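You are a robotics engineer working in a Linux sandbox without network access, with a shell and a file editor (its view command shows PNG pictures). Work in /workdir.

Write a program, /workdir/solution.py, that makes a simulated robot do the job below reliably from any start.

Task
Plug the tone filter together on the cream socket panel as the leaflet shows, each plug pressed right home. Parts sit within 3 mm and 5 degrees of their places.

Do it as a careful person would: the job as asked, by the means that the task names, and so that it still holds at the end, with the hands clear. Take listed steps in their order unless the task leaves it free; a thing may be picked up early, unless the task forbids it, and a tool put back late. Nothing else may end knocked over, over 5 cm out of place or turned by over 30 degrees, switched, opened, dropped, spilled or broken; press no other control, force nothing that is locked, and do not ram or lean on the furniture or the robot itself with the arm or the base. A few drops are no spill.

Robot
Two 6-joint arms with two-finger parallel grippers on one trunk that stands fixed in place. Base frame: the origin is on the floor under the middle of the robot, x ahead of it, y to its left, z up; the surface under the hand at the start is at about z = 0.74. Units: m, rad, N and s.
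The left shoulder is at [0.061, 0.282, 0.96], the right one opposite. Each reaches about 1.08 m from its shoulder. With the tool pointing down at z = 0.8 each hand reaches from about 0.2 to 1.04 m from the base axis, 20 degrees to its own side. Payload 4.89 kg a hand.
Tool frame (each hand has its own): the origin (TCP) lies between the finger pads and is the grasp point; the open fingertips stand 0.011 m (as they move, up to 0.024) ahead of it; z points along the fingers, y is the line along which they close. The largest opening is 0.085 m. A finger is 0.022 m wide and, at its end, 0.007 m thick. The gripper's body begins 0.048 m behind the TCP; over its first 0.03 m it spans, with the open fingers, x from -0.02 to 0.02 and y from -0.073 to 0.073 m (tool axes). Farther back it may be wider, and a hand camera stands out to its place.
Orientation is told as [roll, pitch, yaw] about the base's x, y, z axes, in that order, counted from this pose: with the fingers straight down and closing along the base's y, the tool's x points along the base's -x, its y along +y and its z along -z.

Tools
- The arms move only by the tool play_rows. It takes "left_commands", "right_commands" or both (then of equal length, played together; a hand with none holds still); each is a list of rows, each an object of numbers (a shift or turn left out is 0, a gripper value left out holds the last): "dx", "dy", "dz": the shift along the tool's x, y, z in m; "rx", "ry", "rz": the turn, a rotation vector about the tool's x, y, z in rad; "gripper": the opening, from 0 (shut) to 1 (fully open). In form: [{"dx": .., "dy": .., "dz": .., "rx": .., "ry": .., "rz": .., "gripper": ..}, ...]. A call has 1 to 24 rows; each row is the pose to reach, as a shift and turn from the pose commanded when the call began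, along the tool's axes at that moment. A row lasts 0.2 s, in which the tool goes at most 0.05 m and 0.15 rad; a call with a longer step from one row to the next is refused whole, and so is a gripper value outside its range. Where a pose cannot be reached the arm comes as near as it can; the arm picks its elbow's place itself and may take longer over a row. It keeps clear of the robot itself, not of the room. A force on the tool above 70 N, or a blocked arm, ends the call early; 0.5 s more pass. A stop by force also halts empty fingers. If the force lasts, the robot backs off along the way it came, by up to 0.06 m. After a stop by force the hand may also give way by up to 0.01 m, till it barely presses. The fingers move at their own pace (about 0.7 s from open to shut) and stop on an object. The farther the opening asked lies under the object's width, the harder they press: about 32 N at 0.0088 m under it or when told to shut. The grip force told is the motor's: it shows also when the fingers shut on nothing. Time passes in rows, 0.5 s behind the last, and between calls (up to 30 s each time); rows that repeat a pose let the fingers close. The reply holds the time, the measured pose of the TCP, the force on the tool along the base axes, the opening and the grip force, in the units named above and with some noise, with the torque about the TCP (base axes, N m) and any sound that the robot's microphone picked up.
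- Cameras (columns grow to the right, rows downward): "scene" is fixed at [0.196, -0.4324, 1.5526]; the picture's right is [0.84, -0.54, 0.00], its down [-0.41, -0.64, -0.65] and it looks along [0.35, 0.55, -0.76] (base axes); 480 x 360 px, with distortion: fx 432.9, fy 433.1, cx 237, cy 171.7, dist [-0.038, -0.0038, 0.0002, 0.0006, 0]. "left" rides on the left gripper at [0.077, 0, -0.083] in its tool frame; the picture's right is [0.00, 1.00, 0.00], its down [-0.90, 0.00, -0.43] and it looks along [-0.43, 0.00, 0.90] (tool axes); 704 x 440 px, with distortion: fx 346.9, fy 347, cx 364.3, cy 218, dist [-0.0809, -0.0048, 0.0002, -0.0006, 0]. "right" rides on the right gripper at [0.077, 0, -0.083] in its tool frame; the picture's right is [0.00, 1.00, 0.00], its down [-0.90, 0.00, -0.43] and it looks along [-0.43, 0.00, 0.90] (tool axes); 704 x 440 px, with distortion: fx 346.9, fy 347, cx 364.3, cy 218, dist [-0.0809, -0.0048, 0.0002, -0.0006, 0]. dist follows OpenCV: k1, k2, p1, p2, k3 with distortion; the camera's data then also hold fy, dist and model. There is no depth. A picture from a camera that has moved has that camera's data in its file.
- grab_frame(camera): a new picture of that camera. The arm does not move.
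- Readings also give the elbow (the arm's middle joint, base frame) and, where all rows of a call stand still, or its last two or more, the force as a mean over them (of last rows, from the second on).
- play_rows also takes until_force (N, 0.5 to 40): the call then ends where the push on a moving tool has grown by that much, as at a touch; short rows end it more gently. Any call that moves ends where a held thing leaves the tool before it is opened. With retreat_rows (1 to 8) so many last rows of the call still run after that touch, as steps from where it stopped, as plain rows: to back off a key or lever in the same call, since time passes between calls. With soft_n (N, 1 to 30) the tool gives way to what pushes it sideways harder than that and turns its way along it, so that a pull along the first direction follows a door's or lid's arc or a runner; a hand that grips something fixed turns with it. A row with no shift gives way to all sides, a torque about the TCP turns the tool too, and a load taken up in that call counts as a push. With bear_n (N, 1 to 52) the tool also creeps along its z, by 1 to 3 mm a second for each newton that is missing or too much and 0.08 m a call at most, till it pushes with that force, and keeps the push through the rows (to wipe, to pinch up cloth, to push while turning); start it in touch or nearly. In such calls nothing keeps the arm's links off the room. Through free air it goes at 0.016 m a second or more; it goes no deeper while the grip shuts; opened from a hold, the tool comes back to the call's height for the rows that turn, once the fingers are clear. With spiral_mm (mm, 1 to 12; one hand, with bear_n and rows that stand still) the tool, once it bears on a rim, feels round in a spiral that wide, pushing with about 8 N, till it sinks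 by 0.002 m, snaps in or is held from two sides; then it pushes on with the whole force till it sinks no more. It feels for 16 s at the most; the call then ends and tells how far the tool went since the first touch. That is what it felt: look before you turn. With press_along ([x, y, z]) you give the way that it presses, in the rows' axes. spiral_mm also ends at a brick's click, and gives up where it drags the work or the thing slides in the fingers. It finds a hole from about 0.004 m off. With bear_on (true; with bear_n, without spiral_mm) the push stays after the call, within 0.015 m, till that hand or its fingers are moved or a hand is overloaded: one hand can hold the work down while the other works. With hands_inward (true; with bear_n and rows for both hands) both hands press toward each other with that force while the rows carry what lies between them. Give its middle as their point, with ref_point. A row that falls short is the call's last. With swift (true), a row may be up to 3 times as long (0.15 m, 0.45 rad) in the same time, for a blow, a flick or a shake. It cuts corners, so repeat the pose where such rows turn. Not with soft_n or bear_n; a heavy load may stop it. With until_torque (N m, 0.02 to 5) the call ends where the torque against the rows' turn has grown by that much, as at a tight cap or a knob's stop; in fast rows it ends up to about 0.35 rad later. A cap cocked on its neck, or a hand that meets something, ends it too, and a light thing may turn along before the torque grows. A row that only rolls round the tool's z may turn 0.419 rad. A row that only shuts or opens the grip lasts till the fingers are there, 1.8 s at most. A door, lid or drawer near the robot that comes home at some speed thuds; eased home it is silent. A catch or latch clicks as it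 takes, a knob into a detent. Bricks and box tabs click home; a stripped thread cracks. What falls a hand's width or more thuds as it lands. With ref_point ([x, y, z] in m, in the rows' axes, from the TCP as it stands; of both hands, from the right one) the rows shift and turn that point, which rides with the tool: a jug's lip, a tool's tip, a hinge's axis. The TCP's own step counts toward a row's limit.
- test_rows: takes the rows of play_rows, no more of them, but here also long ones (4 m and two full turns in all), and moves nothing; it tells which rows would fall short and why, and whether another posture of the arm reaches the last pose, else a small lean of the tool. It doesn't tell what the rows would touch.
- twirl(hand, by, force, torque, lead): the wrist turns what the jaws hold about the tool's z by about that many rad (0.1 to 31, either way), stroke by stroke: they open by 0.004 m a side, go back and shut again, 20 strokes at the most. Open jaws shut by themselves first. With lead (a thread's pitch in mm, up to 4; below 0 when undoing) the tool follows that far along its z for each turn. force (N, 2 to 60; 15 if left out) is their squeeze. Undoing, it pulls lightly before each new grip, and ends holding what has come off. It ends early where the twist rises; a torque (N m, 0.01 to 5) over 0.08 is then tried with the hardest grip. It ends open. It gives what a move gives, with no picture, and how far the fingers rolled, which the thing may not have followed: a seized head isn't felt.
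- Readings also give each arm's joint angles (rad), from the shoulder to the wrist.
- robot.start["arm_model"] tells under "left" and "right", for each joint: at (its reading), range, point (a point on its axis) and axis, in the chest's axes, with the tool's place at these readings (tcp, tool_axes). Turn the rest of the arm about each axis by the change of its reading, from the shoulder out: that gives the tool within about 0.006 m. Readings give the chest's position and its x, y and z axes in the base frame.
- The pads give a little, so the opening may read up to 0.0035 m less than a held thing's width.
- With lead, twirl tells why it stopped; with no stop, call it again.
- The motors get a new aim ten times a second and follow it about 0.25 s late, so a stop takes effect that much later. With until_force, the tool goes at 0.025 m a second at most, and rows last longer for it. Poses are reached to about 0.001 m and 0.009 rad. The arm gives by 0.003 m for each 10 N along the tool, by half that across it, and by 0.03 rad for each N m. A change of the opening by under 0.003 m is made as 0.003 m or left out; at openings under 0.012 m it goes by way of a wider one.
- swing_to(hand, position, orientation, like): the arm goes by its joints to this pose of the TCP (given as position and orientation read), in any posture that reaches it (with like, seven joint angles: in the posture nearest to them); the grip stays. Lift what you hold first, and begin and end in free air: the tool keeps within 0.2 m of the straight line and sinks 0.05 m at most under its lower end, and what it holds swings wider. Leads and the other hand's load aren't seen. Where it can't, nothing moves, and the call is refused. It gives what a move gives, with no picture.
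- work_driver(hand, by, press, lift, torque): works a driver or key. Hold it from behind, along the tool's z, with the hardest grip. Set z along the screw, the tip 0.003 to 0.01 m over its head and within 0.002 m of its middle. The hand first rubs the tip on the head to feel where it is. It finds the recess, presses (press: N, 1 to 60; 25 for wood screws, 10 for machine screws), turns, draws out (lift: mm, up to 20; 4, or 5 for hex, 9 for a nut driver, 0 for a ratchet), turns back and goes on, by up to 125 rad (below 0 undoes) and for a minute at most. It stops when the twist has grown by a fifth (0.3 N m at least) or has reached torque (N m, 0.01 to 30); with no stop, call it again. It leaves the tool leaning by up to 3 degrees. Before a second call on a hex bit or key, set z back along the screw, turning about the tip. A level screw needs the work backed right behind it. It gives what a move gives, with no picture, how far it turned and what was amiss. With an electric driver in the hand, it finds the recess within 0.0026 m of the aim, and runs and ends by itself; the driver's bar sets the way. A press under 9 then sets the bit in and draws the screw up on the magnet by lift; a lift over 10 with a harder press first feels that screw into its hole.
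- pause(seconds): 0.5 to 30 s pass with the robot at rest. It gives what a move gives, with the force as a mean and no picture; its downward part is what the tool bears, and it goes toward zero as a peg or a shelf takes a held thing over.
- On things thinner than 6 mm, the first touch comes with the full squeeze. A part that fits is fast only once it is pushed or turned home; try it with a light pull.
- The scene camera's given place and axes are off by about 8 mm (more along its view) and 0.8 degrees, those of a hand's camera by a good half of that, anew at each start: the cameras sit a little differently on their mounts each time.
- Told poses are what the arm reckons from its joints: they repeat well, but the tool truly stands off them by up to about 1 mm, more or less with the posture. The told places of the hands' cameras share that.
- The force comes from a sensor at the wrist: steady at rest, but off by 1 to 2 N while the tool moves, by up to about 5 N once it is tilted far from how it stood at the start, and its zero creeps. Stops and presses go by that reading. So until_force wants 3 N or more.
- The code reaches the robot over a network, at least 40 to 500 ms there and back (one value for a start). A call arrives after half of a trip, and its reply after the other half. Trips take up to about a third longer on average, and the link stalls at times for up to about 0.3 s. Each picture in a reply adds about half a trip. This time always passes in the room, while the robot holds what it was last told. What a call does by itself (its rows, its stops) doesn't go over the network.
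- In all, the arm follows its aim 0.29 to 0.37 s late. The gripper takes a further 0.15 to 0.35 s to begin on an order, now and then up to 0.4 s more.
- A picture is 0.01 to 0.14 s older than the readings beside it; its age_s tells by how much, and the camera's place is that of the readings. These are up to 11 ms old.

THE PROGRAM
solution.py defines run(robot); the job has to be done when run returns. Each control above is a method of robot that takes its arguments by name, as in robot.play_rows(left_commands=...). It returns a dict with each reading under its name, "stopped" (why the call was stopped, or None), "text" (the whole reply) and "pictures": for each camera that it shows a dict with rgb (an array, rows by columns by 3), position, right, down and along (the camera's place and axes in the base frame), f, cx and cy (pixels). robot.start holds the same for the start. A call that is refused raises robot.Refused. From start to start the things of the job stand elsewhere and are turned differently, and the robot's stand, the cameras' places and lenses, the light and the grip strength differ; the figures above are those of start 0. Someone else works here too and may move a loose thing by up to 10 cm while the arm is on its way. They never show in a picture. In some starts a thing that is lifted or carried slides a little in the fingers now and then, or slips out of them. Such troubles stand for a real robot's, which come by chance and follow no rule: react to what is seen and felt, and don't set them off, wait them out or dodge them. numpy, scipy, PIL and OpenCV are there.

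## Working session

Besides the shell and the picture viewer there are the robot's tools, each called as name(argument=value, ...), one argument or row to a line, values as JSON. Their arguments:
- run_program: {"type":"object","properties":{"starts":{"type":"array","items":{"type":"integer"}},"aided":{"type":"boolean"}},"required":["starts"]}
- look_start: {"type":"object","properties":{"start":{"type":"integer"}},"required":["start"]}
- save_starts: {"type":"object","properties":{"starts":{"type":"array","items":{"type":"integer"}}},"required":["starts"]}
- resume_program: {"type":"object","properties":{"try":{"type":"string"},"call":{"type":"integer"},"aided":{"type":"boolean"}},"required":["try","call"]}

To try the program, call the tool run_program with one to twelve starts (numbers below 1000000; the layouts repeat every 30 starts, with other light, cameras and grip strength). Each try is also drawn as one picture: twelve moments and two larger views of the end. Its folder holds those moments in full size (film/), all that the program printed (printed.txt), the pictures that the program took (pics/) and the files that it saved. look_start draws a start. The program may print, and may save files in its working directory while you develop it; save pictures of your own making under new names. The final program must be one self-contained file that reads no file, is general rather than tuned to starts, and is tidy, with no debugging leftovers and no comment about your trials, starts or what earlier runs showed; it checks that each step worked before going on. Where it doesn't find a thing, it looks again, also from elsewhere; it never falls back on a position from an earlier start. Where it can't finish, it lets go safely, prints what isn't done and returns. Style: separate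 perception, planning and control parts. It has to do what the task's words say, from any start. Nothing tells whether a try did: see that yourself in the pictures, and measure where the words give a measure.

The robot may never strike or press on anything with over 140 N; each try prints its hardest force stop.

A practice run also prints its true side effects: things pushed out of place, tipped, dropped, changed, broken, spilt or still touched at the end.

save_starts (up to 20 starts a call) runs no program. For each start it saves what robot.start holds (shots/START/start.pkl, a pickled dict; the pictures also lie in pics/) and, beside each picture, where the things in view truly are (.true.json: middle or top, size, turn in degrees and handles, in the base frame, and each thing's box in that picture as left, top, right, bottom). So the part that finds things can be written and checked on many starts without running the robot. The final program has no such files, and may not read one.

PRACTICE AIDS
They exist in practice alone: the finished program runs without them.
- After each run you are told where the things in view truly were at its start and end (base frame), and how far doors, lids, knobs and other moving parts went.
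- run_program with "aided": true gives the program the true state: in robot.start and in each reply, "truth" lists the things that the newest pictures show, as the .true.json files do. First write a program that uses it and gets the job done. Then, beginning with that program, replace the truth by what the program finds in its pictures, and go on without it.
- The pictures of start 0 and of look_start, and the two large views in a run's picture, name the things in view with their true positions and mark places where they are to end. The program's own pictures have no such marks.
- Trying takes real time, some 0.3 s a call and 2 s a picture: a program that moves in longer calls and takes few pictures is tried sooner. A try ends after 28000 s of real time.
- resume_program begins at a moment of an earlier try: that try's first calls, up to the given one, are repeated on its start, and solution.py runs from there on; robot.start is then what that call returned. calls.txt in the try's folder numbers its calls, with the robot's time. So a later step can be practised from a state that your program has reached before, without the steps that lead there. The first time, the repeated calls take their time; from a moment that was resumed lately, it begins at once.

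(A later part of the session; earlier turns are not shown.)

```bash
cd /workdir; cat src/j_job.py
```

```text
# ======================================================================================================
# The job
# ======================================================================================================

PARK_AHEAD, PARK_ASIDE, PARK_HEIGHT = 0.42, 0.38, 1.0
LOOKOUTS = [(0.6, 0.0, 1.04), (0.7, 0.0, 1.06), (0.5, 0.0, 1.06), (0.6, 0.15, 1.08), (0.6, -0.15, 1.08)]
SURVEY_SPOTS = [(0.07, 0.17), (0.07, 0.31), (-0.1, 0.29), (-0.1, 0.11)]
CLOSE_VIEWS = [(0.07, 0.085, 0.12), (0.07, -0.085, 0.12), (-0.03, 0.0, 0.11)]
PIN_LENGTH = PIN_TIP - BODY[2]
TOUCH_FORCE, ENTRY_FORCE, PRESS_FORCE = 7.0, 12.0, 26.0
TRIES_PER_SEAT = 8


class GiveUp(Exception):
    """The job cannot be finished."""


class Job:
    def __init__(self, robot):
        readings = dict(robot.start)
        self.arms = {side: Arm(robot, readings, side) for side in SIDES}
        self.reaches = {side: arm.reach for side, arm in self.arms.items()}
        self.scene = Scene()
        self.plan = None
        self.parked = set()
        self.doubted = []
        self.surveys = 0

    # ---- getting about

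    def travel(self, arm, goal, opening=None, beside_other=False):
        """Go to a pose by a free way; the other arm makes room unless the two are to work together."""
        other = self.arms[OTHER[arm.side]]
        if not beside_other:
            self.park(other)
        self.parked.discard(arm.side)
        obstacles = self.scene.obstacles() + hand_boxes(other.pose, other.opening)
        hold = arm.grasp.hold if arm.grasp else None
        arm.move(plan_travel(arm.reach, arm.pose, goal, max(arm.opening, opening or 0.0), hold, obstacles), opening)

    def park(self, arm):
        if arm.side not in self.parked:
            world = arm.calibration.world
            place = [PARK_AHEAD, world[1, 3] + PARK_ASIDE * OUTWARD[arm.side], PARK_HEIGHT]
            self.travel(arm, inverse(world) @ pose(tool_axes(), place), beside_other=True)
            self.parked.add(arm.side)

    def look_from(self, arm, tools):
        """Pictures from these poses, or from as near to them as the arm can get."""
        views = []
        for tool in tools:
            tool = plan_viewpoint(arm.reach, tool, self.scene.obstacles())
            if tool is not None:
                self.travel(arm, tool, None if arm.grasp else FULL_OPENING)
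                views.append(arm.look())
        return views

    # ---- finding things

    def calibrate_arm(self, arm, lookouts):
        """Find the panel from one of the lookouts, then fit the camera to its sockets seen from several sides."""
        calibration, outward = arm.calibration, OUTWARD[arm.side]
        for place in lookouts:
            self.travel(arm, inverse(calibration.world) @ pose(tool_axes(0.0, (0.0, 0.15)), place), FULL_OPENING)
            view = arm.look()
            panel = find_panel_outline(view, scales=np.arange(0.88, 1.125, 0.02))
            found = find_sockets(view, panel)
            if len(found) >= 12:
                break
        else:
            raise GiveUp(f"the {arm.side} camera did not find the panel")
        calibration.world = calibration.world @ panel
        sightings = [(view, found)]
        calibrate(calibration, sightings)
        for spin, lean in ((0.0, (0.0, -0.3)), (0.0, (0.0, 0.3)), (-1.5, (0.0, 0.0)), (-1.5, (-0.35, 0.0))):
            tool = aimed_at(np.zeros(3), 0.23, spin * outward, np.multiply(lean, [outward, 1.0]))
            for view in self.look_from(arm, [tool]):
                sightings.append((view, find_sockets(view, pose())))
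                sightings = [(view, found) for view, found in sightings if len(found) >= 8]
                calibrate(calibration, sightings)
        views = [view for view, _ in sightings]
        if len(views) < 3 or calibrate(calibration, [(view, find_sockets(view, pose(), reach=0.002)) for view in views]) > 0.6:
            raise GiveUp(f"the {arm.side} camera could not be calibrated")
        balance_colours(calibration, views)
        return views

    def place_leaflet(self, arm, views):
        for y in (0.0, 0.1, -0.1):
            views = views + self.look_from(arm, [pose(tool_axes(0.0, (0.0, -0.15)), [0.03, y, 0.22])])
            self.scene.leaflet = find_leaflet(views, self.scene)
            if self.scene.leaflet:
                return
        raise GiveUp("the leaflet was not found")

    def read_leaflet(self):
        leaflet = self.scene.leaflet
        for distance, across in itertools.product((0.24, 0.19, 0.3), (-0.6, 0.0, 0.6)):
            target = apply(leaflet.frame, leaflet.half * [-1.0, across, -0.6])
            arm = self.arms["right" if across <= 0 else "left"]
            for view in self.look_from(arm, [aimed_at(target, distance, 0.0, (0.0, -0.55))]):
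                self.plan = read_plan(view)
                if self.plan:
                    return
        raise GiveUp("the leaflet could not be read")

    def note_plugs(self, views, low, high):
        """Replace what is known of the loose plugs within a level rectangle by what the views show."""
        scene = self.scene
        kept = [plug for plug in scene.loose if not ((plug.place[:2] > low) & (plug.place[:2] < high)).all()]
        found = find_plugs(views, scene, low, high, [*kept, *scene.seated.values()])
        scene.loose = kept + found
        return found

    def survey(self, side):
        """Look for loose plugs over one half of the table, each time from somewhat different places."""
        outward = OUTWARD[side]
        offset = 0.03 * min(self.surveys // 2, 1) * np.array([np.cos(self.surveys), np.sin(self.surveys), 0.5])
        self.surveys += 1
        tools = [self.scene.panel @ pose(tool_axes(0.0, (0.0, 0.15)), [x, outward * y, 0.215] + offset) for x, y in SURVEY_SPOTS]
        middle = self.scene.panel[:2, 3] + [0.0, 0.23 * outward]
        self.note_plugs(self.look_from(self.arms[side], tools), middle - [0.3, 0.25], middle + [0.3, 0.25])

    def inspect(self, arm, plug):
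        """Measure a loose plug and its surroundings from close by; gives the plug as it is found now."""
        views = self.look_from(arm, [pose(tool_axes(), plug.place + offset) for offset in CLOSE_VIEWS])
        found = [other for other in self.note_plugs(views, plug.place[:2] - 0.06, plug.place[:2] + 0.06)
                 if other.colour == plug.colour and self.scene.seat_under(other) is None]
        if not found:
            raise Setback(f"the {plug.colour} plug is no longer where it was")
        plug = min(found, key=lambda other: np.linalg.norm(other.place - plug.place))
        self.scene.clutter = find_clutter(views, self.scene, plug.place)
        return plug

    def free_sockets(self):
        return [2 * seat + pin for seat in range(len(SEATS)) if seat not in self.scene.seated for pin in (0, 1)]

    def find_panel_again(self, arm):
        scene = self.scene
        for offset in ([0.0, 0.0, 0.0], [-0.06, 0.06, 0.02], [-0.06, -0.06, 0.02]):
            for view in self.look_from(arm, [aimed_at(scene.panel[:3, 3] + offset + 0.04 * X, 0.33, 0.0, (0.0, 0.2))]):
                panel = find_panel_outline(view, scene.seated)
                found = find_sockets(view, panel, self.free_sockets(), reach=0.006)
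                if 2 * len(found) >= max(len(self.free_sockets()), 1):
                    scene.shift_panel(fit_panel(view, panel, found))
                    return

    # ---- handling a plug

    def pick(self, arm, plug, frame, grasp):
        tool = grasp.tool(frame)
        self.travel(arm, poised(tool), grasp.opening)
        found_again = any(np.linalg.norm(plug.place - place) < 0.004 for place in self.doubted)
        if not found_again and not still_there(arm.look(), plug, self.scene.obstacles(without=plug)):
            self.doubted.append(plug.place)
            raise Setback(f"the {plug.colour} plug is not where it was")
        arm.feel(poised(tool), tool, TOUCH_FORCE, 0.005)
        if np.linalg.norm(arm.pose[:3, 3] - tool[:3, 3]) > 0.004:
            raise Setback(f"the {arm.side} hand met something on its way to the {plug.colour} plug")
        arm.shut_on(grasp)
        self.scene.loose.remove(plug)
        arm.rise(0.045)

    def measure_hold(self, arm, view, colour):
        hold, share = plug_in_hand(view, colour, arm.grasp.hold)
        if share > 0.5:
            arm.grasp = Grasp(hold, arm.grasp.width, arm.grasp.opening)

    def hand_over(self, giver, colour, meeting):
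        taker = self.arms[OTHER[giver.side]]
        self.travel(giver, meeting)
        self.travel(taker, poised(taking_pose(giver.pose @ giver.grasp.hold), 0.06), TOP_GRASP.opening, beside_other=True)
        self.measure_hold(giver, giver.look(), colour)
        tool = taking_pose(giver.pose @ giver.grasp.hold)
        taker.move([poised(tool, 0.035)])
        taker.feel(poised(tool, 0.035), tool, TOUCH_FORCE, 0.005)
        if np.linalg.norm(taker.pose[:3, 3] - tool[:3, 3]) > 0.004:
            raise Setback("the hands met while passing the plug")
        taker.shut_on(TOP_GRASP)
        giver.let_go(giver.grasp.width + 0.016)
        giver.move([poised(giver.pose, 0.06)])
        self.park(giver)
        return taker

    def put_down(self, arm, tool):
        """Lower the held plug onto the mat and let go of it."""
        self.travel(arm, shifted(tool, 0.03 * Z))
        arm.feel(arm.pose, shifted(tool, -0.003 * Z), 4.0, 0.003)
        frame = arm.pose @ arm.grasp.hold
        arm.let_go(arm.grasp.width + 0.02)
        arm.rise(0.06)
        return frame

    def lay_aside(self, arm, plug):
        """Lay a loose plug flat on a free spot; tells whether there was a way to."""
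        for grasp in side_grasps(arm.reach, plug, self.scene, [WIDTH, LENGTH], (0, 22, -22, 45, -45)):
            laying = plan_laying(arm.reach, grasp, self.scene, plug)
            if laying is not None:
                self.pick(arm, plug, plug.frame, grasp)
                self.scene.loose.append(Plug(plug.colour, self.put_down(arm, laying)))
                return True
        return False

    def fetch(self, plug, seat):
        """Get the plug into a hand, pins down. Gives that arm, or None if it or a neighbour was laid aside first."""
        scene = self.scene
        options = routes(self.reaches, plug, seat, scene)
        if options and options[0][1] != "carry":
            plug = self.inspect(self.arms[options[0][2]], plug)
            options = routes(self.reaches, plug, seat, scene)
        for _, way, side in options:
            arm = self.arms[side]
            if way == "carry":
                frame = from_above(arm.reach, plug.frame, 0.05)
                if frame is not None:
                    self.pick(arm, plug, frame, TOP_GRASP)
                    return arm
            elif way == "pass":
                for grasp in side_grasps(arm.reach, plug, scene, [WIDTH], (0, 15, -15, 30, -30)):
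                    meeting = plan_meeting(arm.reach, self.reaches[OTHER[side]], grasp, scene, plug)
                    if meeting is not None:
                        self.pick(arm, plug, plug.frame, grasp)
                        return self.hand_over(arm, plug.colour, meeting)
            elif self.lay_aside(arm, plug):
                return None
        for other in sorted(scene.loose, key=lambda other: np.linalg.norm(other.place - plug.place)):
            near = other is not plug and np.linalg.norm(other.place - plug.place) < 0.07
            if options and near and scene.seat_under(other) is None:
                if self.lay_aside(self.arms[options[0][2]], other):
                    return None
        raise Setback(f"there is no room to take hold of the {plug.colour} plug")

    def sight_seat(self, arm, colour, seat):
        """Hover over the seat and measure both it and the held plug in one picture; gives the plug's pose at home."""
        scene = self.scene
        for attempt, height in enumerate((0.066, 0.08, 0.066, 0.08)):
            if attempt == 2:
                self.find_panel_again(arm)
            home = from_above(arm.reach, scene.seat(seat), 0.07)
            if home is None:
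                break
            self.travel(arm, shifted(TOP_GRASP.tool(home), height * Z))
            view = arm.look()
            self.measure_hold(arm, view, colour)
            wanted = sorted(self.free_sockets(), key=lambda socket: np.linalg.norm(SOCKETS[socket] - SEATS[seat][:3, 3]))
            hidden_by = scene.obstacles()[len(scene.kit):] + [Box(view.tool @ arm.grasp.hold, BODY)]
            found = find_sockets(view, scene.panel, wanted[:10], hidden_by, reach=0.006)
            if 2 * seat in found and 2 * seat + 1 in found:
                panel = fit_panel(view, scene.panel, found)
                home = panel @ inverse(scene.panel) @ home
                scene.shift_panel(panel)
                return home
        raise Setback("the sockets are not to be seen")

    def insert(self, arm, colour, seat):
        """Set the pins into their sockets and press the plug home."""
        for _ in range(3):
            home = self.sight_seat(arm, colour, seat)
            tool = arm.grasp.tool(home)
            above = shifted(tool, (PIN_LENGTH + 0.006) * Z)
            arm.move([above])
            replies = [arm.feel(above, shifted(tool, -0.01 * Z), ENTRY_FORCE, 0.002)]
            if arm.pose[2, 3] - tool[2, 3] > 0.75 * PIN_LENGTH:
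                replies.append(arm.wiggle_in(PRESS_FORCE))
            if arm.pose[2, 3] - tool[2, 3] <= 0.75 * PIN_LENGTH:
                replies.append(arm.feel(arm.pose, shifted(arm.pose, -0.036 * Z), PRESS_FORCE, 0.002))
                break
            arm.rise(0.03)
        else:
            raise Setback("the pins do not go into their sockets")
        snapped = any("snap" in reply["text"] for reply in replies)
        short = arm.pose[2, 3] - tool[2, 3]
        arm.let_go(TOP_GRASP.opening)
        self.scene.seated[seat] = Plug(colour, home)
        arm.rise(0.05)
        if not snapped or abs(short) > 0.002:
            self.press_home(seat)

    def press_home(self, seat):
        """Press on a plug's top with the shut fingertips; the height at which they stop tells whether it is home."""
        for arm in sorted(self.arms.values(), key=lambda arm: arm.side in self.parked):
            home = from_above(arm.reach, self.scene.seat(seat), 0.04)
            if home is not None:
                tool = home @ pose(place=-(BODY[2] + fingertip(0.0)) * Z)
                self.travel(arm, shifted(tool, 0.022 * Z), 0.0)
                arm.feel(shifted(tool, 0.022 * Z), shifted(tool, -0.022 * Z), PRESS_FORCE, 0.002)
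                short = arm.pose[2, 3] - tool[2, 3]
                arm.rise(0.05)
                if abs(short) < 0.0025:
                    return
                break
        raise Setback(f"the {self.scene.seated.pop(seat).colour} plug is not home")

    # ---- the whole

    def set_up(self):
        left, right = self.arms["left"], self.arms["right"]
        self.place_leaflet(left, self.calibrate_arm(left, LOOKOUTS))
        self.survey("left")
        right.calibration.world = left.calibration.world.copy()
        self.calibrate_arm(right, [left.calibration.world[:3, 3] + [0.0, 0.0, 0.25], *LOOKOUTS])
        self.read_leaflet()
        self.survey("right")

    def free_hands(self):
        """Back both hands out of wherever they are and put down what they hold."""
        for arm in sorted(self.arms.values(), key=lambda arm: arm.grasp is not None):
            if arm.side not in self.parked:
                if not arm.grasp:
                    arm.move([poised(arm.pose, 0.04)])
                    self.park(arm)
                    continue
                arm.rise(0.04)
                tool = plan_laying(arm.reach, arm.grasp, self.scene, None)
                if tool is None:
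                    tool = pose(tool_axes(), free_spot(self.scene, None))
                    tool = shifted(tool, -hand_gap(tool, arm.grasp.width, [TABLE], arm.grasp.hold) * Z)
                self.put_down(arm, tool)

    def recover(self):
        for _ in range(3):
            try:
                self.free_hands()
                self.find_panel_again(self.arms["left"])
                for side in SIDES:
                    self.survey(side)
                return
            except Setback as setback:
                print(f"While recovering: {setback}.")
        raise GiveUp("the hands cannot be freed")

    def try_seat(self, seat):
        """One step toward having the seat's plug home."""
        scene, colour = self.scene, self.plan[seat]
        for plug in scene.loose:
            if scene.seat_under(plug) == seat:
                if plug.colour != colour:
                    raise GiveUp(f"a {plug.colour} plug stands in the {seat_name(seat)}")
                scene.loose.remove(plug)
                scene.seated[seat] = Plug(colour, scene.seat(seat))
                self.press_home(seat)
                return
        open_seats = [other for other in range(len(SEATS)) if self.plan[other] == colour and other not in scene.seated]
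        plug = choose_plug(self.reaches, seat, open_seats, colour, scene)
        if plug is None:
            raise Setback(f"no {colour} plug is in sight")
        arm = self.fetch(plug, seat)
        if arm:
            self.insert(arm, colour, seat)

    def fill(self, seat):
        for _ in range(TRIES_PER_SEAT):
            try:
                self.try_seat(seat)
            except Setback as setback:
                print(f"{seat_name(seat)}: {setback}; looking again.")
                self.recover()
            if seat in self.scene.seated:
                return
        raise GiveUp(f"the {self.plan[seat]} plug could not be put in")

    def check_seated(self):
        """Look over the panel, and feel for the plugs that are not seen in their seats."""
        scene = self.scene
        arm = next((arm for arm in self.arms.values() if arm.side not in self.parked), self.arms["right"])
        unseen = dict(scene.seated)
        try:
            for y in (0.0, 0.07, -0.07):
                for view in self.look_from(arm, [aimed_at(apply(scene.panel, [0.01, y, 0.0]), 0.22, 0.0, (0.0, 0.1))]):
                    unseen = {seat: plug for seat, plug in unseen.items()
                              if not still_there(view, plug, scene.obstacles(without=plug))}
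                if not unseen:
                    return
            self.find_panel_again(arm)
            for seat in unseen:
                self.press_home(seat)
        except Setback as setback:
            print(f"While checking the panel: {setback}; looking again.")
            self.recover()

    def build(self):
        for row in range(len(ROW_NAMES)):
            for _ in range(3):
                missing = [seat for seat in range((row + 1) * ROW_LENGTH) if seat not in self.scene.seated]
                if not missing:
                    break
                for seat in missing:
                    self.fill(seat)
                self.check_seated()
            if len(self.scene.seated) < (row + 1) * ROW_LENGTH:
                raise GiveUp(f"the {ROW_NAMES[row]} row does not stay complete")

    def finish(self):
        try:
            if any(arm.grasp for arm in self.arms.values()):
                self.free_hands()
            for arm in self.arms.values():
                self.park(arm)
        except Setback as setback:
            print(f"While clearing the hands: {setback}.")
        missing = [seat_name(seat) for seat in range(len(SEATS)) if seat not in self.scene.seated]
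        print(f"Not done: {'; '.join(missing)}." if missing else "All plugs are pressed home.")


def seat_name(seat):
    return f"{ROW_NAMES[seat // ROW_LENGTH]} row, place {seat % ROW_LENGTH + 1}"


def run(robot):
    job = Job(robot)
    try:
        job.set_up()
        job.build()
    except (GiveUp, Setback) as reason:
        print(f"Stopping: {reason}.")
    job.finish()
```

```bash
cd /workdir; cat src/a_geometry.py src/b_shapes.py src/g_scene.py src/i_control.py
```

```text
"""Plug the tone filter together on the socket panel, as its leaflet shows.

The program finds the panel, calibrates both hand cameras on its sockets, reads the plan off the leaflet and
fills the rows in the leaflet's order. A standing plug is carried straight to its sockets; a lying one is
turned pins down by passing it from one hand to the other.

Poses are 4 x 4 matrices, lengths are in metres.
"""
import itertools
from dataclasses import dataclass, field
from functools import cached_property, lru_cache

import cv2
import numpy as np
from scipy import ndimage
from scipy.optimize import least_squares, linear_sum_assignment
from scipy.spatial.transform import Rotation

# ======================================================================================================
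# Geometry
# ======================================================================================================

X, Y, Z = np.eye(3)
SIDES = ("left", "right")
OTHER = {"left": "right", "right": "left"}
OUTWARD = {"left": 1.0, "right": -1.0}
TOOL_DOWN = np.diag([-1.0, 1.0, -1.0])


def pose(axes=None, place=None):
    result = np.eye(4)
    if axes is not None:
        result[:3, :3] = axes
    if place is not None:
        result[:3, 3] = place
    return result


def inverse(frame):
    return pose(frame[:3, :3].T, -frame[:3, :3].T @ frame[:3, 3])


def apply(frame, points):
    return np.asarray(points) @ frame[:3, :3].T + frame[:3, 3]


def shifted(frame, offset):
    return pose(frame[:3, :3], frame[:3, 3] + offset)


def turn(vector):
    return Rotation.from_rotvec(vector).as_matrix()


def turn_vector(axes):
    return Rotation.from_matrix(axes).as_rotvec()


def nudge(values):
    """The pose of three shifts followed by a rotation vector."""
    return pose(turn(values[3:6]), values[:3])


def unit(vector):
    return np.asarray(vector, float) / np.linalg.norm(vector)


def axes_from(x, z):
    z = unit(z)
    x = unit(x - np.dot(x, z) * z)
    return np.column_stack([x, np.cross(z, x), z])


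def tool_axes(spin=0.0, lean=(0.0, 0.0)):
    """A tool that points down, is spun about the vertical and then leant about the base's x and y."""
    return turn([lean[0], lean[1], 0.0]) @ turn(spin * Z) @ TOOL_DOWN


def spin_and_lean(axes):
    normal = np.cross(-Z, axes[:, 2])
    size = np.linalg.norm(normal)
    lean = normal * np.arctan2(size, -axes[2, 2]) / max(size, 1e-9)
    flat = turn(-lean) @ axes @ TOOL_DOWN
    return np.arctan2(flat[1, 0], flat[0, 0]), lean[:2]


def wrap(angle):
    return (angle + np.pi) % (2 * np.pi) - np.pi


def lattice(*axes):
    return np.stack(np.meshgrid(*axes, indexing="ij"), -1).reshape(-1, len(axes))


@dataclass
class Box:
    frame: np.ndarray
    half: np.ndarray

    @staticmethod
    def spanning(low, high, frame=None):
        low, high = np.array(low, float), np.array(high, float)
        middle = pose(place=(low + high) / 2)
        return Box(middle if frame is None else frame @ middle, np.abs(high - low) / 2)

    def moved(self, frame):
        return Box(frame @ self.frame, self.half)

    def corners(self):
        return apply(self.frame, lattice(*[(-1, 1)] * 3) * self.half)

    def surface(self, pitch):
        points = lattice(*[np.linspace(-h, h, max(2, int(np.ceil(2 * h / pitch)) + 1)) for h in self.half])
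        return apply(self.frame, points[(np.abs(points) > self.half - 1e-9).any(1)])

    def distance(self, points):
        """How far the points lie outside the box (below zero inside)."""
        excess = np.abs((points - self.frame[:3, 3]) @ self.frame[:3, :3]) - self.half
        return np.linalg.norm(np.maximum(excess, 0), axis=-1) + np.minimum(excess.max(-1), 0)

    def hides(self, eye, points):
        """Whether the box lies on the lines of sight from the eye to the points."""
        start = (eye - self.frame[:3, 3]) @ self.frame[:3, :3]
        way = (points - eye) @ self.frame[:3, :3]
        way = np.where(np.abs(way) < 1e-12, 1e-12, way)
        low, high = (-self.half - start) / way, (self.half - start) / way
        enter, leave = np.minimum(low, high).max(-1), np.maximum(low, high).min(-1)
        return (enter < leave) & (enter < 1) & (leave > 0)



# ======================================================================================================
# Shapes of the kit and of the hands
# ======================================================================================================

# A plug's frame: the origin is the middle of its body, x its width, y its thickness, z along its pins.
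BODY = np.array([0.017, 0.008, 0.013])
EDGE_ROUNDING = 0.0025
PIN_OFFSET, PIN_RADIUS, PIN_TIP = 0.0095, 0.002, 0.029
PLUG_BOXES = [Box(pose(), BODY)] + [
    Box.spanning([x - PIN_RADIUS, -PIN_RADIUS, BODY[2]], [x + PIN_RADIUS, PIN_RADIUS, PIN_TIP])
    for x in (-PIN_OFFSET, PIN_OFFSET)]
PLUG_CORNERS = np.vstack([box.corners() for box in PLUG_BOXES])
COLOURS = ("red", "yellow", "green", "blue", "black")

# The panel's frame: the origin is the middle of its face, x points away from the robot, y to the left.
PANEL_HALF = np.array([0.095, 0.1235])
CREAM = np.array([1.0, 0.98, 0.89])
TABLE_HEIGHT = 0.74
TABLE_TOP, BOARD_TOP, RACK_TOP = -0.043, -0.034, -0.013
TABLE = Box.spanning([-1.0, -1.2, TABLE_TOP - 0.1], [1.0, 1.2, TABLE_TOP])
PANEL = Box.spanning([*-PANEL_HALF, TABLE_TOP - 0.1], [*PANEL_HALF, 0.0])
BOARD_BOXES = [
    Box.spanning([-0.108, -0.27, TABLE_TOP - 0.1], [0.108, 0.27, BOARD_TOP]),
    Box.spanning([-0.093, 0.141, TABLE_TOP - 0.1], [0.093, 0.263, RACK_TOP]),
    Box.spanning([-0.093, -0.263, TABLE_TOP - 0.1], [0.093, -0.141, RACK_TOP])]
LEAFLET_HEIGHT, LEAFLET_LEAN = 0.31, 0.4

# Kept clear of: the wall on the right and, on the left, the next work place with its leaflet, chassis and block.
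WALL = -0.65
SURROUNDINGS = [
    Box.spanning([-1.0, WALL - 0.1, TABLE_TOP], [1.0, WALL, 1.0]),
    Box.spanning([0.0, 0.385, 0.0], [0.1, 0.85, LEAFLET_HEIGHT], pose(turn(LEAFLET_LEAN * Y), [0.14, 0.0, TABLE_TOP])),
    Box.spanning([-0.2, 0.48, TABLE_TOP], [0.05, 0.85, 0.09]),
    Box.spanning([-0.122, 0.378, TABLE_TOP], [-0.048, 0.452, -0.023]),
    Box.spanning([-0.102, 0.398, TABLE_TOP], [-0.068, 0.432, 0.022])]

# Where a plug sits once it is home, row by row in the leaflet's order, and where plugs stand in the racks.
ROW_NAMES = ("back", "middle", "front")
ROW_LENGTH = 4
SEATS = [pose(tool_axes(np.pi / 2), [0.057, 0.0855 - 0.057 * k, BODY[2]]) for k in range(ROW_LENGTH)] + [
    pose(tool_axes(), [x, 0.076 - 0.057 * k, BODY[2]]) for x in (0.0095, -0.0475) for k in range(ROW_LENGTH)]
SOCKETS = np.vstack([apply(seat, [[x, 0, BODY[2]] for x in (-PIN_OFFSET, PIN_OFFSET)]) for seat in SEATS])
SLOTS = [pose(tool_axes(np.pi / 2), [x, y, RACK_TOP + BODY[2]])
         for x in (-0.062, 0.0, 0.062) for y in (0.234, 0.172, -0.172, -0.234)]

FULL_OPENING = 0.085
PAD_HALF_WIDTH, PAD_LENGTH = 0.011, 0.0375
CAMERA_MOUNT = pose(axes_from(Y, [-0.43, 0.0, 0.903]), [0.077, 0.0, -0.083])
HAND_BOXES = [
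    Box.spanning([-0.02, -0.073, -0.10], [0.02, 0.073, -0.048]),
    Box.spanning([-0.056, -0.04, -0.17], [0.04, 0.04, -0.082]),
    Box.spanning([0.04, -0.018, -0.125], [0.102, 0.018, -0.083]),
    Box.spanning([-0.06, -0.06, -0.30], [0.06, 0.06, -0.17])]


def fingertip(opening):
    """How far ahead of the TCP the fingers end."""
    return -0.033 + np.sqrt(0.057 ** 2 - (opening / 2 - 0.0063) ** 2)


def finger_boxes(opening):
    tip, inner = fingertip(opening), opening / 2
    parts = ((PAD_HALF_WIDTH, 0.0075, 0.0, PAD_LENGTH), (0.0075, 0.0145, 0.006, 0.045), (0.019, 0.032, 0.041, 0.075))
    return [Box.spanning([-half, sign * inner, tip - end], [half, sign * (inner + thick), tip - begin])
            for half, thick, begin, end in parts for sign in (-1, 1)]


def moved(boxes, frame):
    return [box.moved(frame) for box in boxes]


def clearance(boxes, points):
    return np.min([box.distance(points) for box in boxes], axis=0)


# ======================================================================================================
# Planning
# ======================================================================================================


@dataclass
class Scene:
    """What the robot knows of the table. The world's frame is the panel's as it was first found."""
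    panel: np.ndarray = field(default_factory=pose)
    board: np.ndarray = field(default_factory=pose)
    leaflet: Box = None
    loose: list = field(default_factory=list)
    seated: dict = field(default_factory=dict)
    clutter: np.ndarray = field(default_factory=lambda: np.zeros((0, 3)))

    @property
    def kit(self):
        return [TABLE, PANEL.moved(self.panel), *moved(BOARD_BOXES, self.board)]

    @property
    def fixed(self):
        return self.kit + SURROUNDINGS + ([self.leaflet] if self.leaflet else [])

    @property
    def holders(self):
        """The poses in which a plug can stand on its pins."""
        return [self.panel @ seat for seat in SEATS] + [self.board @ slot for slot in SLOTS]

    def obstacles(self, without=None):
        plugs = [plug for plug in [*self.loose, *self.seated.values()] if plug is not without]
        return self.fixed + [box for plug in plugs for box in plug.boxes]

    def seat(self, index):
        return self.panel @ SEATS[index]

    def seat_under(self, plug):
        """The seat in whose sockets the plug stands, if any."""
        return next((seat for seat in range(len(SEATS)) if plug.stands and stands_in(plug.frame, self.seat(seat))), None)

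    def shift_panel(self, panel):
        """Take note of the panel's new pose. It slides a little on the board; farther it only goes with the board."""
        change = panel @ inverse(self.panel)
        carried = list(self.seated.values())
        if np.linalg.norm(panel[:3, 3] - self.panel[:3, 3]) > 0.015:
            self.board = change @ self.board
            carried += [plug for plug in self.loose if plug.stands]
        for plug in carried:
            plug.frame = change @ plug.frame
        self.panel = panel


# ======================================================================================================
# Control
# ======================================================================================================

ROW_KEYS = ("dx", "dy", "dz", "rx", "ry", "rz")
ROWS_PER_CALL = 24


class Setback(Exception):
    """A step did not work; the job can go on after a new look."""


def told_pose(readings, side):
    axes = Rotation.from_euler("xyz", readings[f"{side}_orientation"]).as_matrix() @ TOOL_DOWN
    return pose(axes, readings[f"{side}_position"])


def apart(first, second):
    """How far two poses differ, with a turn counted as the way that it moves a point 0.1 m off its axis."""
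    step = inverse(first) @ second
    return np.linalg.norm(step[:3, 3]) + 0.1 * np.linalg.norm(turn_vector(step[:3, :3]))


class Arm:
    """One arm with its gripper and camera. Every move starts from the measured pose, so errors do not add up."""

    def __init__(self, robot, readings, side):
        self.robot, self.readings, self.side = robot, readings, side
        self.calibration = Calibration(pose(place=[0.65, 0.0, TABLE_HEIGHT - TABLE_TOP]))
        self.reach = Reach(side, robot.start, self.calibration)
        self.grasp = None

    @property
    def pose(self):
        return inverse(self.calibration.world) @ told_pose(self.readings, self.side)

    @property
    def opening(self):
        return self.readings[f"{self.side}_gripper_width"]

    def look(self):
        picture = self.robot.grab_frame(camera=self.side)["pictures"][self.side]
        return View(picture, told_pose(self.readings, self.side), self.opening, self.calibration)

    def wait(self, seconds):
        self.readings.update(self.robot.pause(seconds=seconds))

    def play(self, poses, opening=None, **options):
        """Run one call's worth of rows."""
        back = inverse(self.pose)
        rows = []
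        for step in (back @ tool for tool in poses):
            rows.append(dict(zip(ROW_KEYS, map(float, [*step[:3, 3], *turn_vector(step[:3, :3])]))))
            if opening is not None:
                rows[-1]["gripper"] = float(np.clip(opening / FULL_OPENING, 0.0, 1.0))
        try:
            reply = self.robot.play_rows(**{f"{self.side}_commands": rows}, **options)
        except self.robot.Refused as refusal:
            raise Setback(f"the {self.side} arm refused a move: {refusal}") from refusal
        self.readings.update(reply)
        return reply

    def holds(self, width):
        return -0.005 < self.opening - width < 0.004

    def check_grip(self, reply):
        if self.grasp and reply["stopped"] and self.holds(self.grasp.width) and "force" not in reply["stopped"]:
            self.wait(1.0)
        if self.grasp and self.opening < self.grasp.width - 0.005:
            self.grasp = None
            raise Setback(f"the plug slipped out of the {self.side} hand")

    def move(self, corners, opening=None):
        """Go through the corner poses in free air."""
        corners = list(corners)
        for _ in range(len(corners) + 4):
            poses, done, last = [], 0, self.pose
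            for corner in corners:
                leg = between(last, corner) + [corner] if corner is corners[-1] or apart(last, corner) > 0.002 else []
                poses += leg
                done += len(poses) <= ROWS_PER_CALL
                last = corner
            reply = self.play(poses[:ROWS_PER_CALL], opening)
            self.check_grip(reply)
            if reply["stopped"]:
                raise Setback(f"the {self.side} arm was stopped: {reply['stopped']}")
            if done == len(corners) and apart(self.pose, last) < 0.004:
                return
            corners = corners[min(done, len(corners) - 1):]
        raise Setback(f"the {self.side} arm did not get to its goal")

    def rise(self, height, opening=None):
        self.move([shifted(self.pose, height * Z)], opening)

    def feel(self, start, goal, force, stride):
        """Go from the start, which is at hand, straight to the goal or till the push has grown by the force."""
        reply = self.play([start, *between(start, goal, stride)][:ROWS_PER_CALL], until_force=force)
        self.check_grip(reply)
        return reply

    def wiggle_in(self, force):
        """Bear on the held plug and feel round till its pins sink."""
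        reply = self.play([self.pose] * 2, bear_n=force, spiral_mm=4)
        self.check_grip(reply)
        return reply

    def shut_on(self, grasp):
        self.play([self.pose], 0.0)
        if not self.holds(grasp.width):
            self.wait(0.7)
        if not self.holds(grasp.width):
            self.play([self.pose], grasp.opening)
            raise Setback(f"the {self.side} hand did not close on the plug")
        self.grasp = grasp

    def let_go(self, opening):
        self.grasp = None
        self.play([self.pose], opening)
```

```bash
cd /workdir; cat src/h_plan.py; cat src/dev_log.py
```

```text
SPIN_LIMIT, LEAN_LIMIT = np.radians(115), np.radians(52)
CROSSING_LIMIT = 0.22
JOINT_GIRTH = 0.11
WIDTH, LENGTH = 0, 2
SPANS = {WIDTH: (-BODY[0], BODY[0]), LENGTH: (-BODY[2], PIN_TIP)}
FREE_SPOTS = [(x, y) for x in (-0.2, -0.23) for y in (0.0, 0.06, -0.06, 0.12, -0.12)]


@dataclass
class Grasp:
    hold: np.ndarray  # the plug's pose in the tool's frame
    width: float  # what lies between the pads
    opening: float  # how far they stand apart on the way in and out
    merit: float = 0.0

    def tool(self, plug_frame):
        return plug_frame @ inverse(self.hold)


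TOP_GRASP = Grasp(pose(place=[0.0, 0.0, 0.0155]), 2 * BODY[1], 0.031)


class Reach:
    """Tells which tool poses an arm can take, with room to spare in its joints."""

    def __init__(self, side, start, calibration):
        model = start["arm_model"][side]
        self.side, self.calibration = side, calibration
        self.chest = pose(np.transpose(start["chest axes"]), start["chest position"])
        self.rest, self.pivots, self.axes = (np.array(model[key], float) for key in ("at", "point", "axis"))
        self.tool = pose(axes_from(model["tool_axes"][0], model["tool_axes"][2]), model["tcp"])
        spare = np.array([0.1, 0.1, 0.0, 0.3, 0.1, 0.1, 0.1])
        self.low, self.high = np.transpose(model["range"]) + [spare, -spare]

    def forward(self, joints):
        frame, pivots, axes = pose(), [], []
        for rotation, pivot, axis in zip(turn(self.axes * (joints - self.rest)[:, None]), self.pivots, self.axes):
            pivots.append(apply(frame, pivot))
            axes.append(frame[:3, :3] @ axis)
            frame = frame @ pose(rotation, pivot - rotation @ pivot)
        frame = frame @ self.tool
        return frame, np.array(pivots), np.array(axes)

    def crossing(self, place):
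        """How far a place lies on the other arm's side of the robot."""
        return -OUTWARD[self.side] * apply(self.calibration.world, place)[1]

    def allows(self, tool):
        spin, lean = spin_and_lean(tool[:3, :3])
        if abs(spin) > SPIN_LIMIT or np.linalg.norm(lean) > LEAN_LIMIT + 0.3 or self.crossing(tool[:3, 3]) > CROSSING_LIMIT:
            return False
        chest = inverse(self.calibration.world) @ self.chest
        goal, joints = inverse(chest) @ tool, self.rest
        for _ in range(25):
            frame, pivots, axes = self.forward(joints)
            error = np.append(goal[:3, 3] - frame[:3, 3], 0.3 * turn_vector(goal[:3, :3] @ frame[:3, :3].T))
            if np.linalg.norm(error) < 0.0005:
                return apply(chest, pivots[3:])[:, 1].min() > WALL + JOINT_GIRTH
            jacobian = np.hstack([np.cross(axes, frame[:3, 3] - pivots), 0.3 * axes]).T
            step = jacobian.T @ np.linalg.solve(jacobian @ jacobian.T + 1e-4 * np.eye(6), error)
            joints = np.clip(joints + step * min(1.0, 0.4 / np.abs(step).max()), self.low, self.high)
        return False


@lru_cache(maxsize=64)
def hand_points(opening):
    """Points all over a hand, close together near the fingertips."""
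    fingers = finger_boxes(opening)
    return np.vstack([box.surface(pitch) for boxes, pitch in ((fingers[:4], 0.004), (fingers[4:], 0.01), (HAND_BOXES, 0.025))
                      for box in boxes])


def hand_boxes(tool, opening):
    return moved(finger_boxes(opening) + HAND_BOXES, tool)


def hand_gap(tool, opening, obstacles, hold=None):
    """The least distance from a hand, and from the plug it holds, to the obstacles."""
    points = hand_points(round(opening, 3))
    if hold is not None:
        points = np.vstack([points, apply(hold, PLUG_CORNERS)])
    near = [box for box in obstacles if box.distance(tool[:3, 3]) < 0.35]
    return clearance(near, apply(tool, points)).min() if near else 1.0


def between(start, goal, stride=0.045):
    """Poses on the straight way to the goal, each one row's step from the last."""
    (spin, lean), (last_spin, last_lean) = spin_and_lean(start[:3, :3]), spin_and_lean(goal[:3, :3])
    way = goal[:3, 3] - start[:3, 3]
    turning = abs(last_spin - spin) + np.linalg.norm(last_lean - lean)
    count = max(1, int(np.ceil(max(np.linalg.norm(way) / stride, turning / 0.135))))
    return [pose(tool_axes(spin + share * (last_spin - spin), lean + share * (last_lean - lean)), start[:3, 3] + share * way)
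            for share in np.arange(1, count + 1) / count]


def plan_travel(reach, start, goal, opening, hold, obstacles):
    """Corner poses of a free way to the goal: straight if that is clear, else up, across and down."""
    ends = min(hand_gap(tool, opening, obstacles, hold) for tool in (start, goal))
    best = (-np.inf, [goal])
    for height in (-1.0, 0.07, 0.1, 0.14, 0.19, 0.25):
        corners = [shifted(tool, max(0.0, height - tool[2, 3]) * Z) for tool in (start, goal)]
        across = between(*corners, stride=0.025)
        gap = min(hand_gap(tool, opening, obstacles, hold) for tool in across)
        if gap > best[0] and all(reach.allows(tool) for tool in across[::-4]):
            best = (gap, [*corners, goal])
            if gap >= min(0.02, ends - 0.001):
                break
    return best[1]


def plan_viewpoint(reach, tool, obstacles):
    """The pose nearest to the wanted one, drawn back toward the robot, that is free and within reach."""
    for retreat in np.arange(0.0, 0.2, 0.01):
        for inward in (0.0, 0.6):
            option = shifted(tool, retreat * np.array([-1.0, inward * OUTWARD[reach.side], 0.0]))
            if hand_gap(option, FULL_OPENING, obstacles) > 0.02 and reach.allows(option):
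                return option
    return None


def aimed_at(target, distance, spin, lean):
    """The tool pose whose camera has the target at that distance, in the part of the picture free of fingers."""
    axes = tool_axes(spin, lean)
    return pose(axes, target - axes @ apply(CAMERA_MOUNT, distance * unit([0.0, -0.15, 1.0])))


def from_above(reach, frame, rise):
    """The plug's frame, or the same turned end for end, whichever the arm can serve by the top grasp."""
    options = [frame, frame @ pose(turn(np.pi * Z))]
    options.sort(key=lambda option: abs(spin_and_lean(option[:3, :3])[0] + 0.5 * OUTWARD[reach.side]))
    for option in options:
        if all(reach.allows(shifted(TOP_GRASP.tool(option), height * Z)) for height in (0.0, rise)):
            return option
    return None


def pad_cover(holds, axis):
    """For each hold, the share of the gripped face that lies on the pad; zero if the pad would miss the pins."""
    low, high = SPANS[axis]
    tip = fingertip(high - low)

    def on_pad(points, margin):
        local = np.einsum("hij,pj->hpi", holds[:, :3, :3], points) + holds[:, None, :3, 3]
        return (np.abs(local[..., 0]) < PAD_HALF_WIDTH - margin) & (local[..., 2] < tip - margin)

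    face = np.insert(lattice(*[np.linspace(-0.9, 0.9, 9)] * 2), axis, -1, axis=1) * BODY
    cover = on_pad(face, 0.0).mean(1)
    if axis == LENGTH:
        cover *= on_pad(np.array([[-PIN_OFFSET, 0, PIN_TIP], [PIN_OFFSET, 0, PIN_TIP]]), 0.003).any(1)
    return cover


def best_grasp(plug, axis, axes, scene):
    """The best way to close on one of the plug's axes with the tool turned like this, if there is room."""
    low, high = SPANS[axis]
    width = high - low
    middle = pose(axes, plug.place + plug.frame[:3, axis] * (low + high) / 2)
    offsets = lattice(np.arange(-0.014, 0.0141, 0.002), [0.0], np.arange(-0.002, 0.0141, 0.0015) - fingertip(width))
    holds = np.array([inverse(middle @ pose(place=offset)) @ plug.frame for offset in offsets])
    cover = pad_cover(holds, axis)
    offsets, holds, cover = offsets[cover > 0.25], holds[cover > 0.25], cover[cover > 0.25]
    if not len(offsets):
        return None
    obstacles = [box for box in scene.obstacles(without=plug) if box.distance(plug.place) < 0.25]

    def room(opening):
        points = hand_points(round(opening, 3))
        points = points[clearance(obstacles, apply(middle, points + offsets.mean(0))) < 0.026]
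        return clearance(obstacles, apply(middle, points + offsets[:, None])).min(1, initial=0.004)

    def tangle(opening):
        clutter = apply(inverse(middle), scene.clutter[np.linalg.norm(scene.clutter - plug.place, axis=1) < 0.06])
        return (clearance(finger_boxes(opening), clutter - offsets[:, None]) < 0.002).sum(1)

    shut, best = room(width), None
    for spare in (0.016, 0.01, 0.006):
        gaps = np.minimum(shut, room(width + spare))
        merits = np.minimum(cover, 0.65) + 70 * gaps + 15 * spare - 5 * np.abs(offsets[:, 0]) - 0.03 * tangle(width + spare)
        merits[gaps < 0.001] = -np.inf
        if merits.max() > (best.merit if best else -np.inf):
            best = Grasp(holds[merits.argmax()], width, width + spare, merits.max())
    return best


def side_grasps(reach, plug, scene, closing_axes, tilts):
    """Grasps across the plug's width or length that are free and within reach, best first."""
    grasps = []
    for axis, sign, tilt in itertools.product(closing_axes, (1, -1), np.radians(tilts)):
        closing = sign * plug.frame[:3, axis]
        if abs(closing[2]) > np.sin(LEAN_LIMIT):
            continue
        along = turn(tilt * closing) @ unit(closing[2] * closing - Z)
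        axes = axes_from(np.cross(closing, along), along)
        spin, lean = spin_and_lean(axes)
        if abs(spin) < SPIN_LIMIT and np.linalg.norm(lean) < LEAN_LIMIT:
            grasp = best_grasp(plug, axis, axes, scene)
            if grasp and all(reach.allows(tool) for tool in (grasp.tool(plug.frame), poised(grasp.tool(plug.frame)))):
                grasp.merit -= 0.3 * abs(tilt) + 0.03 * abs(spin) + 0.15 * (axis == LENGTH)
                grasps.append(grasp)
    return sorted(grasps, key=lambda grasp: -grasp.merit)


def poised(tool, distance=0.05):
    """The pose from which the tool goes straight in."""
    return tool @ pose(place=-distance * Z)


def taking_pose(plug_frame):
    options = [TOP_GRASP.tool(plug_frame @ pose(turn(angle * Z))) for angle in (0.0, np.pi)]
    return min(options, key=lambda tool: abs(spin_and_lean(tool[:3, :3])[0]))


def plan_meeting(giver, taker, grasp, scene, plug):
    """Where the giver shows a plug, held by its width, so that the taker can take it from the top."""
    def basis(down, inward):
        return np.column_stack([unit(down), unit(inward), np.cross(unit(down), unit(inward))])

    approach = grasp.hold[2, :3]
    axes = basis(-Z, -OUTWARD[giver.side] * Y) @ basis(approach + Z, approach - Z).T
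    obstacles = scene.obstacles(without=plug)
    for height in (0.025, 0.05, 0.08):
        frame = pose(axes, apply(scene.panel, [*FREE_SPOTS[0], height]))
        giving, taking = grasp.tool(frame), taking_pose(frame)
        if hand_gap(taking, TOP_GRASP.opening, hand_boxes(giving, grasp.width)) < 0.002:
            return None
        if all(hand_gap(tool, 0.05, obstacles) > 0.015 and reach.allows(tool) and reach.allows(poised(tool, 0.07))
               for reach, tool in ((giver, giving), (taker, taking))):
            return giving
    return None


def free_spot(scene, plug):
    """A place on the mat in front of the panel that no other plug is near."""
    spots = [apply(scene.panel, [x, y, TABLE_TOP]) for x, y in FREE_SPOTS]
    return max(spots, key=lambda spot: min([0.085] + [np.linalg.norm(other.place - spot) for other in scene.loose if other is not plug]))


def plan_laying(reach, grasp, scene, plug):
    """The tool pose in which a held plug lies flat on a free spot."""
    spot = free_spot(scene, plug) + BODY[1] * Z
    tools = [grasp.tool(pose(turn(yaw * Z) @ axes_from(X, sign * Y), spot))
             for sign in (1, -1) for yaw in np.radians(np.arange(0, 360, 30))]
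    for tool in sorted(tools, key=lambda tool: abs(spin_and_lean(tool[:3, :3])[0])):
        tool = shifted(tool, max(0.0, -hand_gap(tool, grasp.width, [TABLE])) * Z)
        if (np.linalg.norm(spin_and_lean(tool[:3, :3])[1]) < LEAN_LIMIT and reach.allows(tool)
                and hand_gap(tool, grasp.opening, scene.obstacles(without=plug)[1:]) > 0.004):
            return tool
    return None


def routes(reaches, plug, seat, scene):
    """Ways to get a plug to a seat as (effort, way, side that picks it up), easiest first.

    "carry": one hand takes it from the top and plugs it in. "pass": one hand lifts it by its width and the other
    takes it over. "lay": a hand first lays it flat in front of the panel.
    """
    frame, racked = scene.seat(seat), plug.stands
    plugging = {side: max(0.0, reach.crossing(frame[:3, 3])) for side, reach in reaches.items()
                if from_above(reach, frame, 0.07) is not None}
    found = []
    for side, reach in reaches.items():
        if reach.allows(pose(tool_axes(), plug.place + 0.02 * Z)):
            effort = 2 * max(0.0, reach.crossing(plug.place))
            if racked and side in plugging:
                found.append((1 + effort + plugging[side], "carry", side))
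            if not racked and abs(plug.frame[2, 1]) > 0.6 and OTHER[side] in plugging:
                found.append((2 + effort + plugging[OTHER[side]], "pass", side))
            found.append((4 + effort + 2 * racked, "lay", side))
    return sorted(found)


def choose_plug(reaches, seat, open_seats, colour, scene):
    """The plug for this seat, such that all open seats of its colour are served with the least effort."""
    plugs = [plug for plug in scene.loose if plug.colour == colour and scene.seat_under(plug) is None]
    if not plugs:
        return None
    efforts = np.array([[(routes(reaches, plug, other, scene) or [(50,)])[0][0] for plug in plugs] for other in open_seats])
    efforts += [40 * max(0.0, 0.7 - plug.fit) for plug in plugs]
    on_panel = [(np.abs(apply(inverse(scene.panel), plug.place)[:2]) < PANEL_HALF).all() for plug in plugs]
    efforts[open_seats.index(seat)] -= 100 + 10 * np.array(on_panel)
    return plugs[dict(zip(*linear_sum_assignment(efforts)))[open_seats.index(seat)]]



# ---- dev logger
import pickle as _pk, time as _tm, traceback as _tb
_F={}
def _note(*a):
    _pk.dump(('note',a,None),_F['f']); _F['f'].flush()
def _say(*a):
    print(*a,file=_F['t']); _F['t'].flush()
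class _Logged:
    def __init__(s,robot):
        s._r=robot; s.start=robot.start; s.Refused=robot.Refused; _F['f']=open('calls.pkl','wb'); _F['t']=open('trace.txt','w'); _pk.dump(('start',{},robot.start),_F['f']); _F['n']=0; _F['p']=0
    def __getattr__(s,name):
        def call(**kw):
            try: r=getattr(s._r,name)(**kw)
            except s._r.Refused as e:
                _say('REFUSED',e); raise
            _F['n']+=1
            _pk.dump((name,kw,r),_F['f']); _F['f'].flush()
            if name=='play_rows':
                side='left' if 'left_commands' in kw else 'right'
                extra=[l for l in r['text'].split('\n') if not l.startswith(('time','left_','right_','chest','hardest press','left joints','right joints'))]
                opt={k:v for k,v in kw.items() if 'commands' not in k}
                if opt or extra: _say('   #%d t%.0f'%(_F['n'],r['time']),side,opt,'F',r[side+'_ft_force'],'w',r[side+'_gripper_width'],' | '.join(extra).replace('the force on the tool changed by as much as was asked; the commanded pose now lies on the row\'s line, as far along as the tool got','touch')[:300])
            return r
        return call
def _mm(v): return (np.asarray(v)*1000).round(1).tolist()
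def _pl(p): return '%s %s z%s f%.2f'%(p.colour,_mm(p.place),p.frame[:3,2].round(2).tolist(),p.fit)
def _wrap(cls,name,before=None,after=None):
    f=getattr(cls,name)
    def g(self,*a,**k):
        if before: before(self,*a,**k)
        try: r=f(self,*a,**k)
        except (Setback,GiveUp) as e:
            if not hasattr(e,'said'): e.said=1; _say('  !! #%d %s: %s'%(_F['n'],name,e))
            raise
        if after: after(self,r,*a,**k)
        return r
    setattr(cls,name,g)
_wrap(Job,'calibrate_arm',after=lambda s,r,arm,l:(_say('cal',arm.side,len(r),_mm(arm.calibration.world[:3,3]),_mm(arm.calibration.offset[:3,3])),_note('cal',arm.side,arm.calibration.world,arm.calibration.offset,arm.calibration.balance)))
_wrap(Job,'read_leaflet',after=lambda s,r:(_say('plan',s.plan,_mm(s.scene.leaflet.corners()[[0,2]])),_note('leaflet',s.scene.leaflet.frame,s.scene.leaflet.half)))
_wrap(Job,'note_plugs',after=lambda s,r,*a:_say('  #%d found'%_F['n'],'; '.join(map(_pl,r))))
_wrap(Job,'fill',before=lambda s,seat:_say('== seat',seat,s.plan[seat],'#%d'%_F['n']))
_wrap(Job,'pick',before=lambda s,arm,plug,frame,g:_say('  #%d pick'%_F['n'],arm.side,_pl(plug),'hold',_mm(g.hold[:3,3]),'pins',g.hold[:3,2].round(2).tolist(),'w',_mm([g.width,g.opening]),'m%.2f'%g.merit,'sl',np.hstack(spin_and_lean(g.tool(frame)[:3,:3])).round(2).tolist()))
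_wrap(Job,'measure_hold',after=lambda s,r,arm,v,c:_say('  #%d hold'%_F['n'],arm.side,_mm(arm.grasp.hold[:3,3]),arm.grasp.hold[:3,2].round(2).tolist()))
def _sighted(s,r,arm,c,seat): _F['home']=r; _F['tool']=arm.grasp.tool(r)
_wrap(Job,'sight_seat',after=_sighted)
def _felt(s,r,*a):
    if s.grasp and s.grasp.width<0.02 and 'tool' in _F: _say('     at',_mm(apply(inverse(_F['tool']),s.pose[:3,3])))
_wrap(Arm,'feel',after=_felt); _wrap(Arm,'wiggle_in',after=_felt)
_wrap(Job,'press_home',after=lambda s,r,*a:_say('  PRESS_HOME ok'))
for _n in ('hand_over','insert','fetch','put_down','recover','check_seated'): _wrap(Job,_n)
_wrap(Scene,'shift_panel',before=lambda s,p:_say('  panel',_mm(p[:2,3]),round(float(np.degrees(p[1,0])),2)))
_run=run
def run(robot):
    t=_tm.process_time()
    try: _run(_Logged(robot))
    except Exception: _say(_tb.format_exc()); raise
    finally: _say('calls',_F['n'],'cpu',round(_tm.process_time()-t))
```

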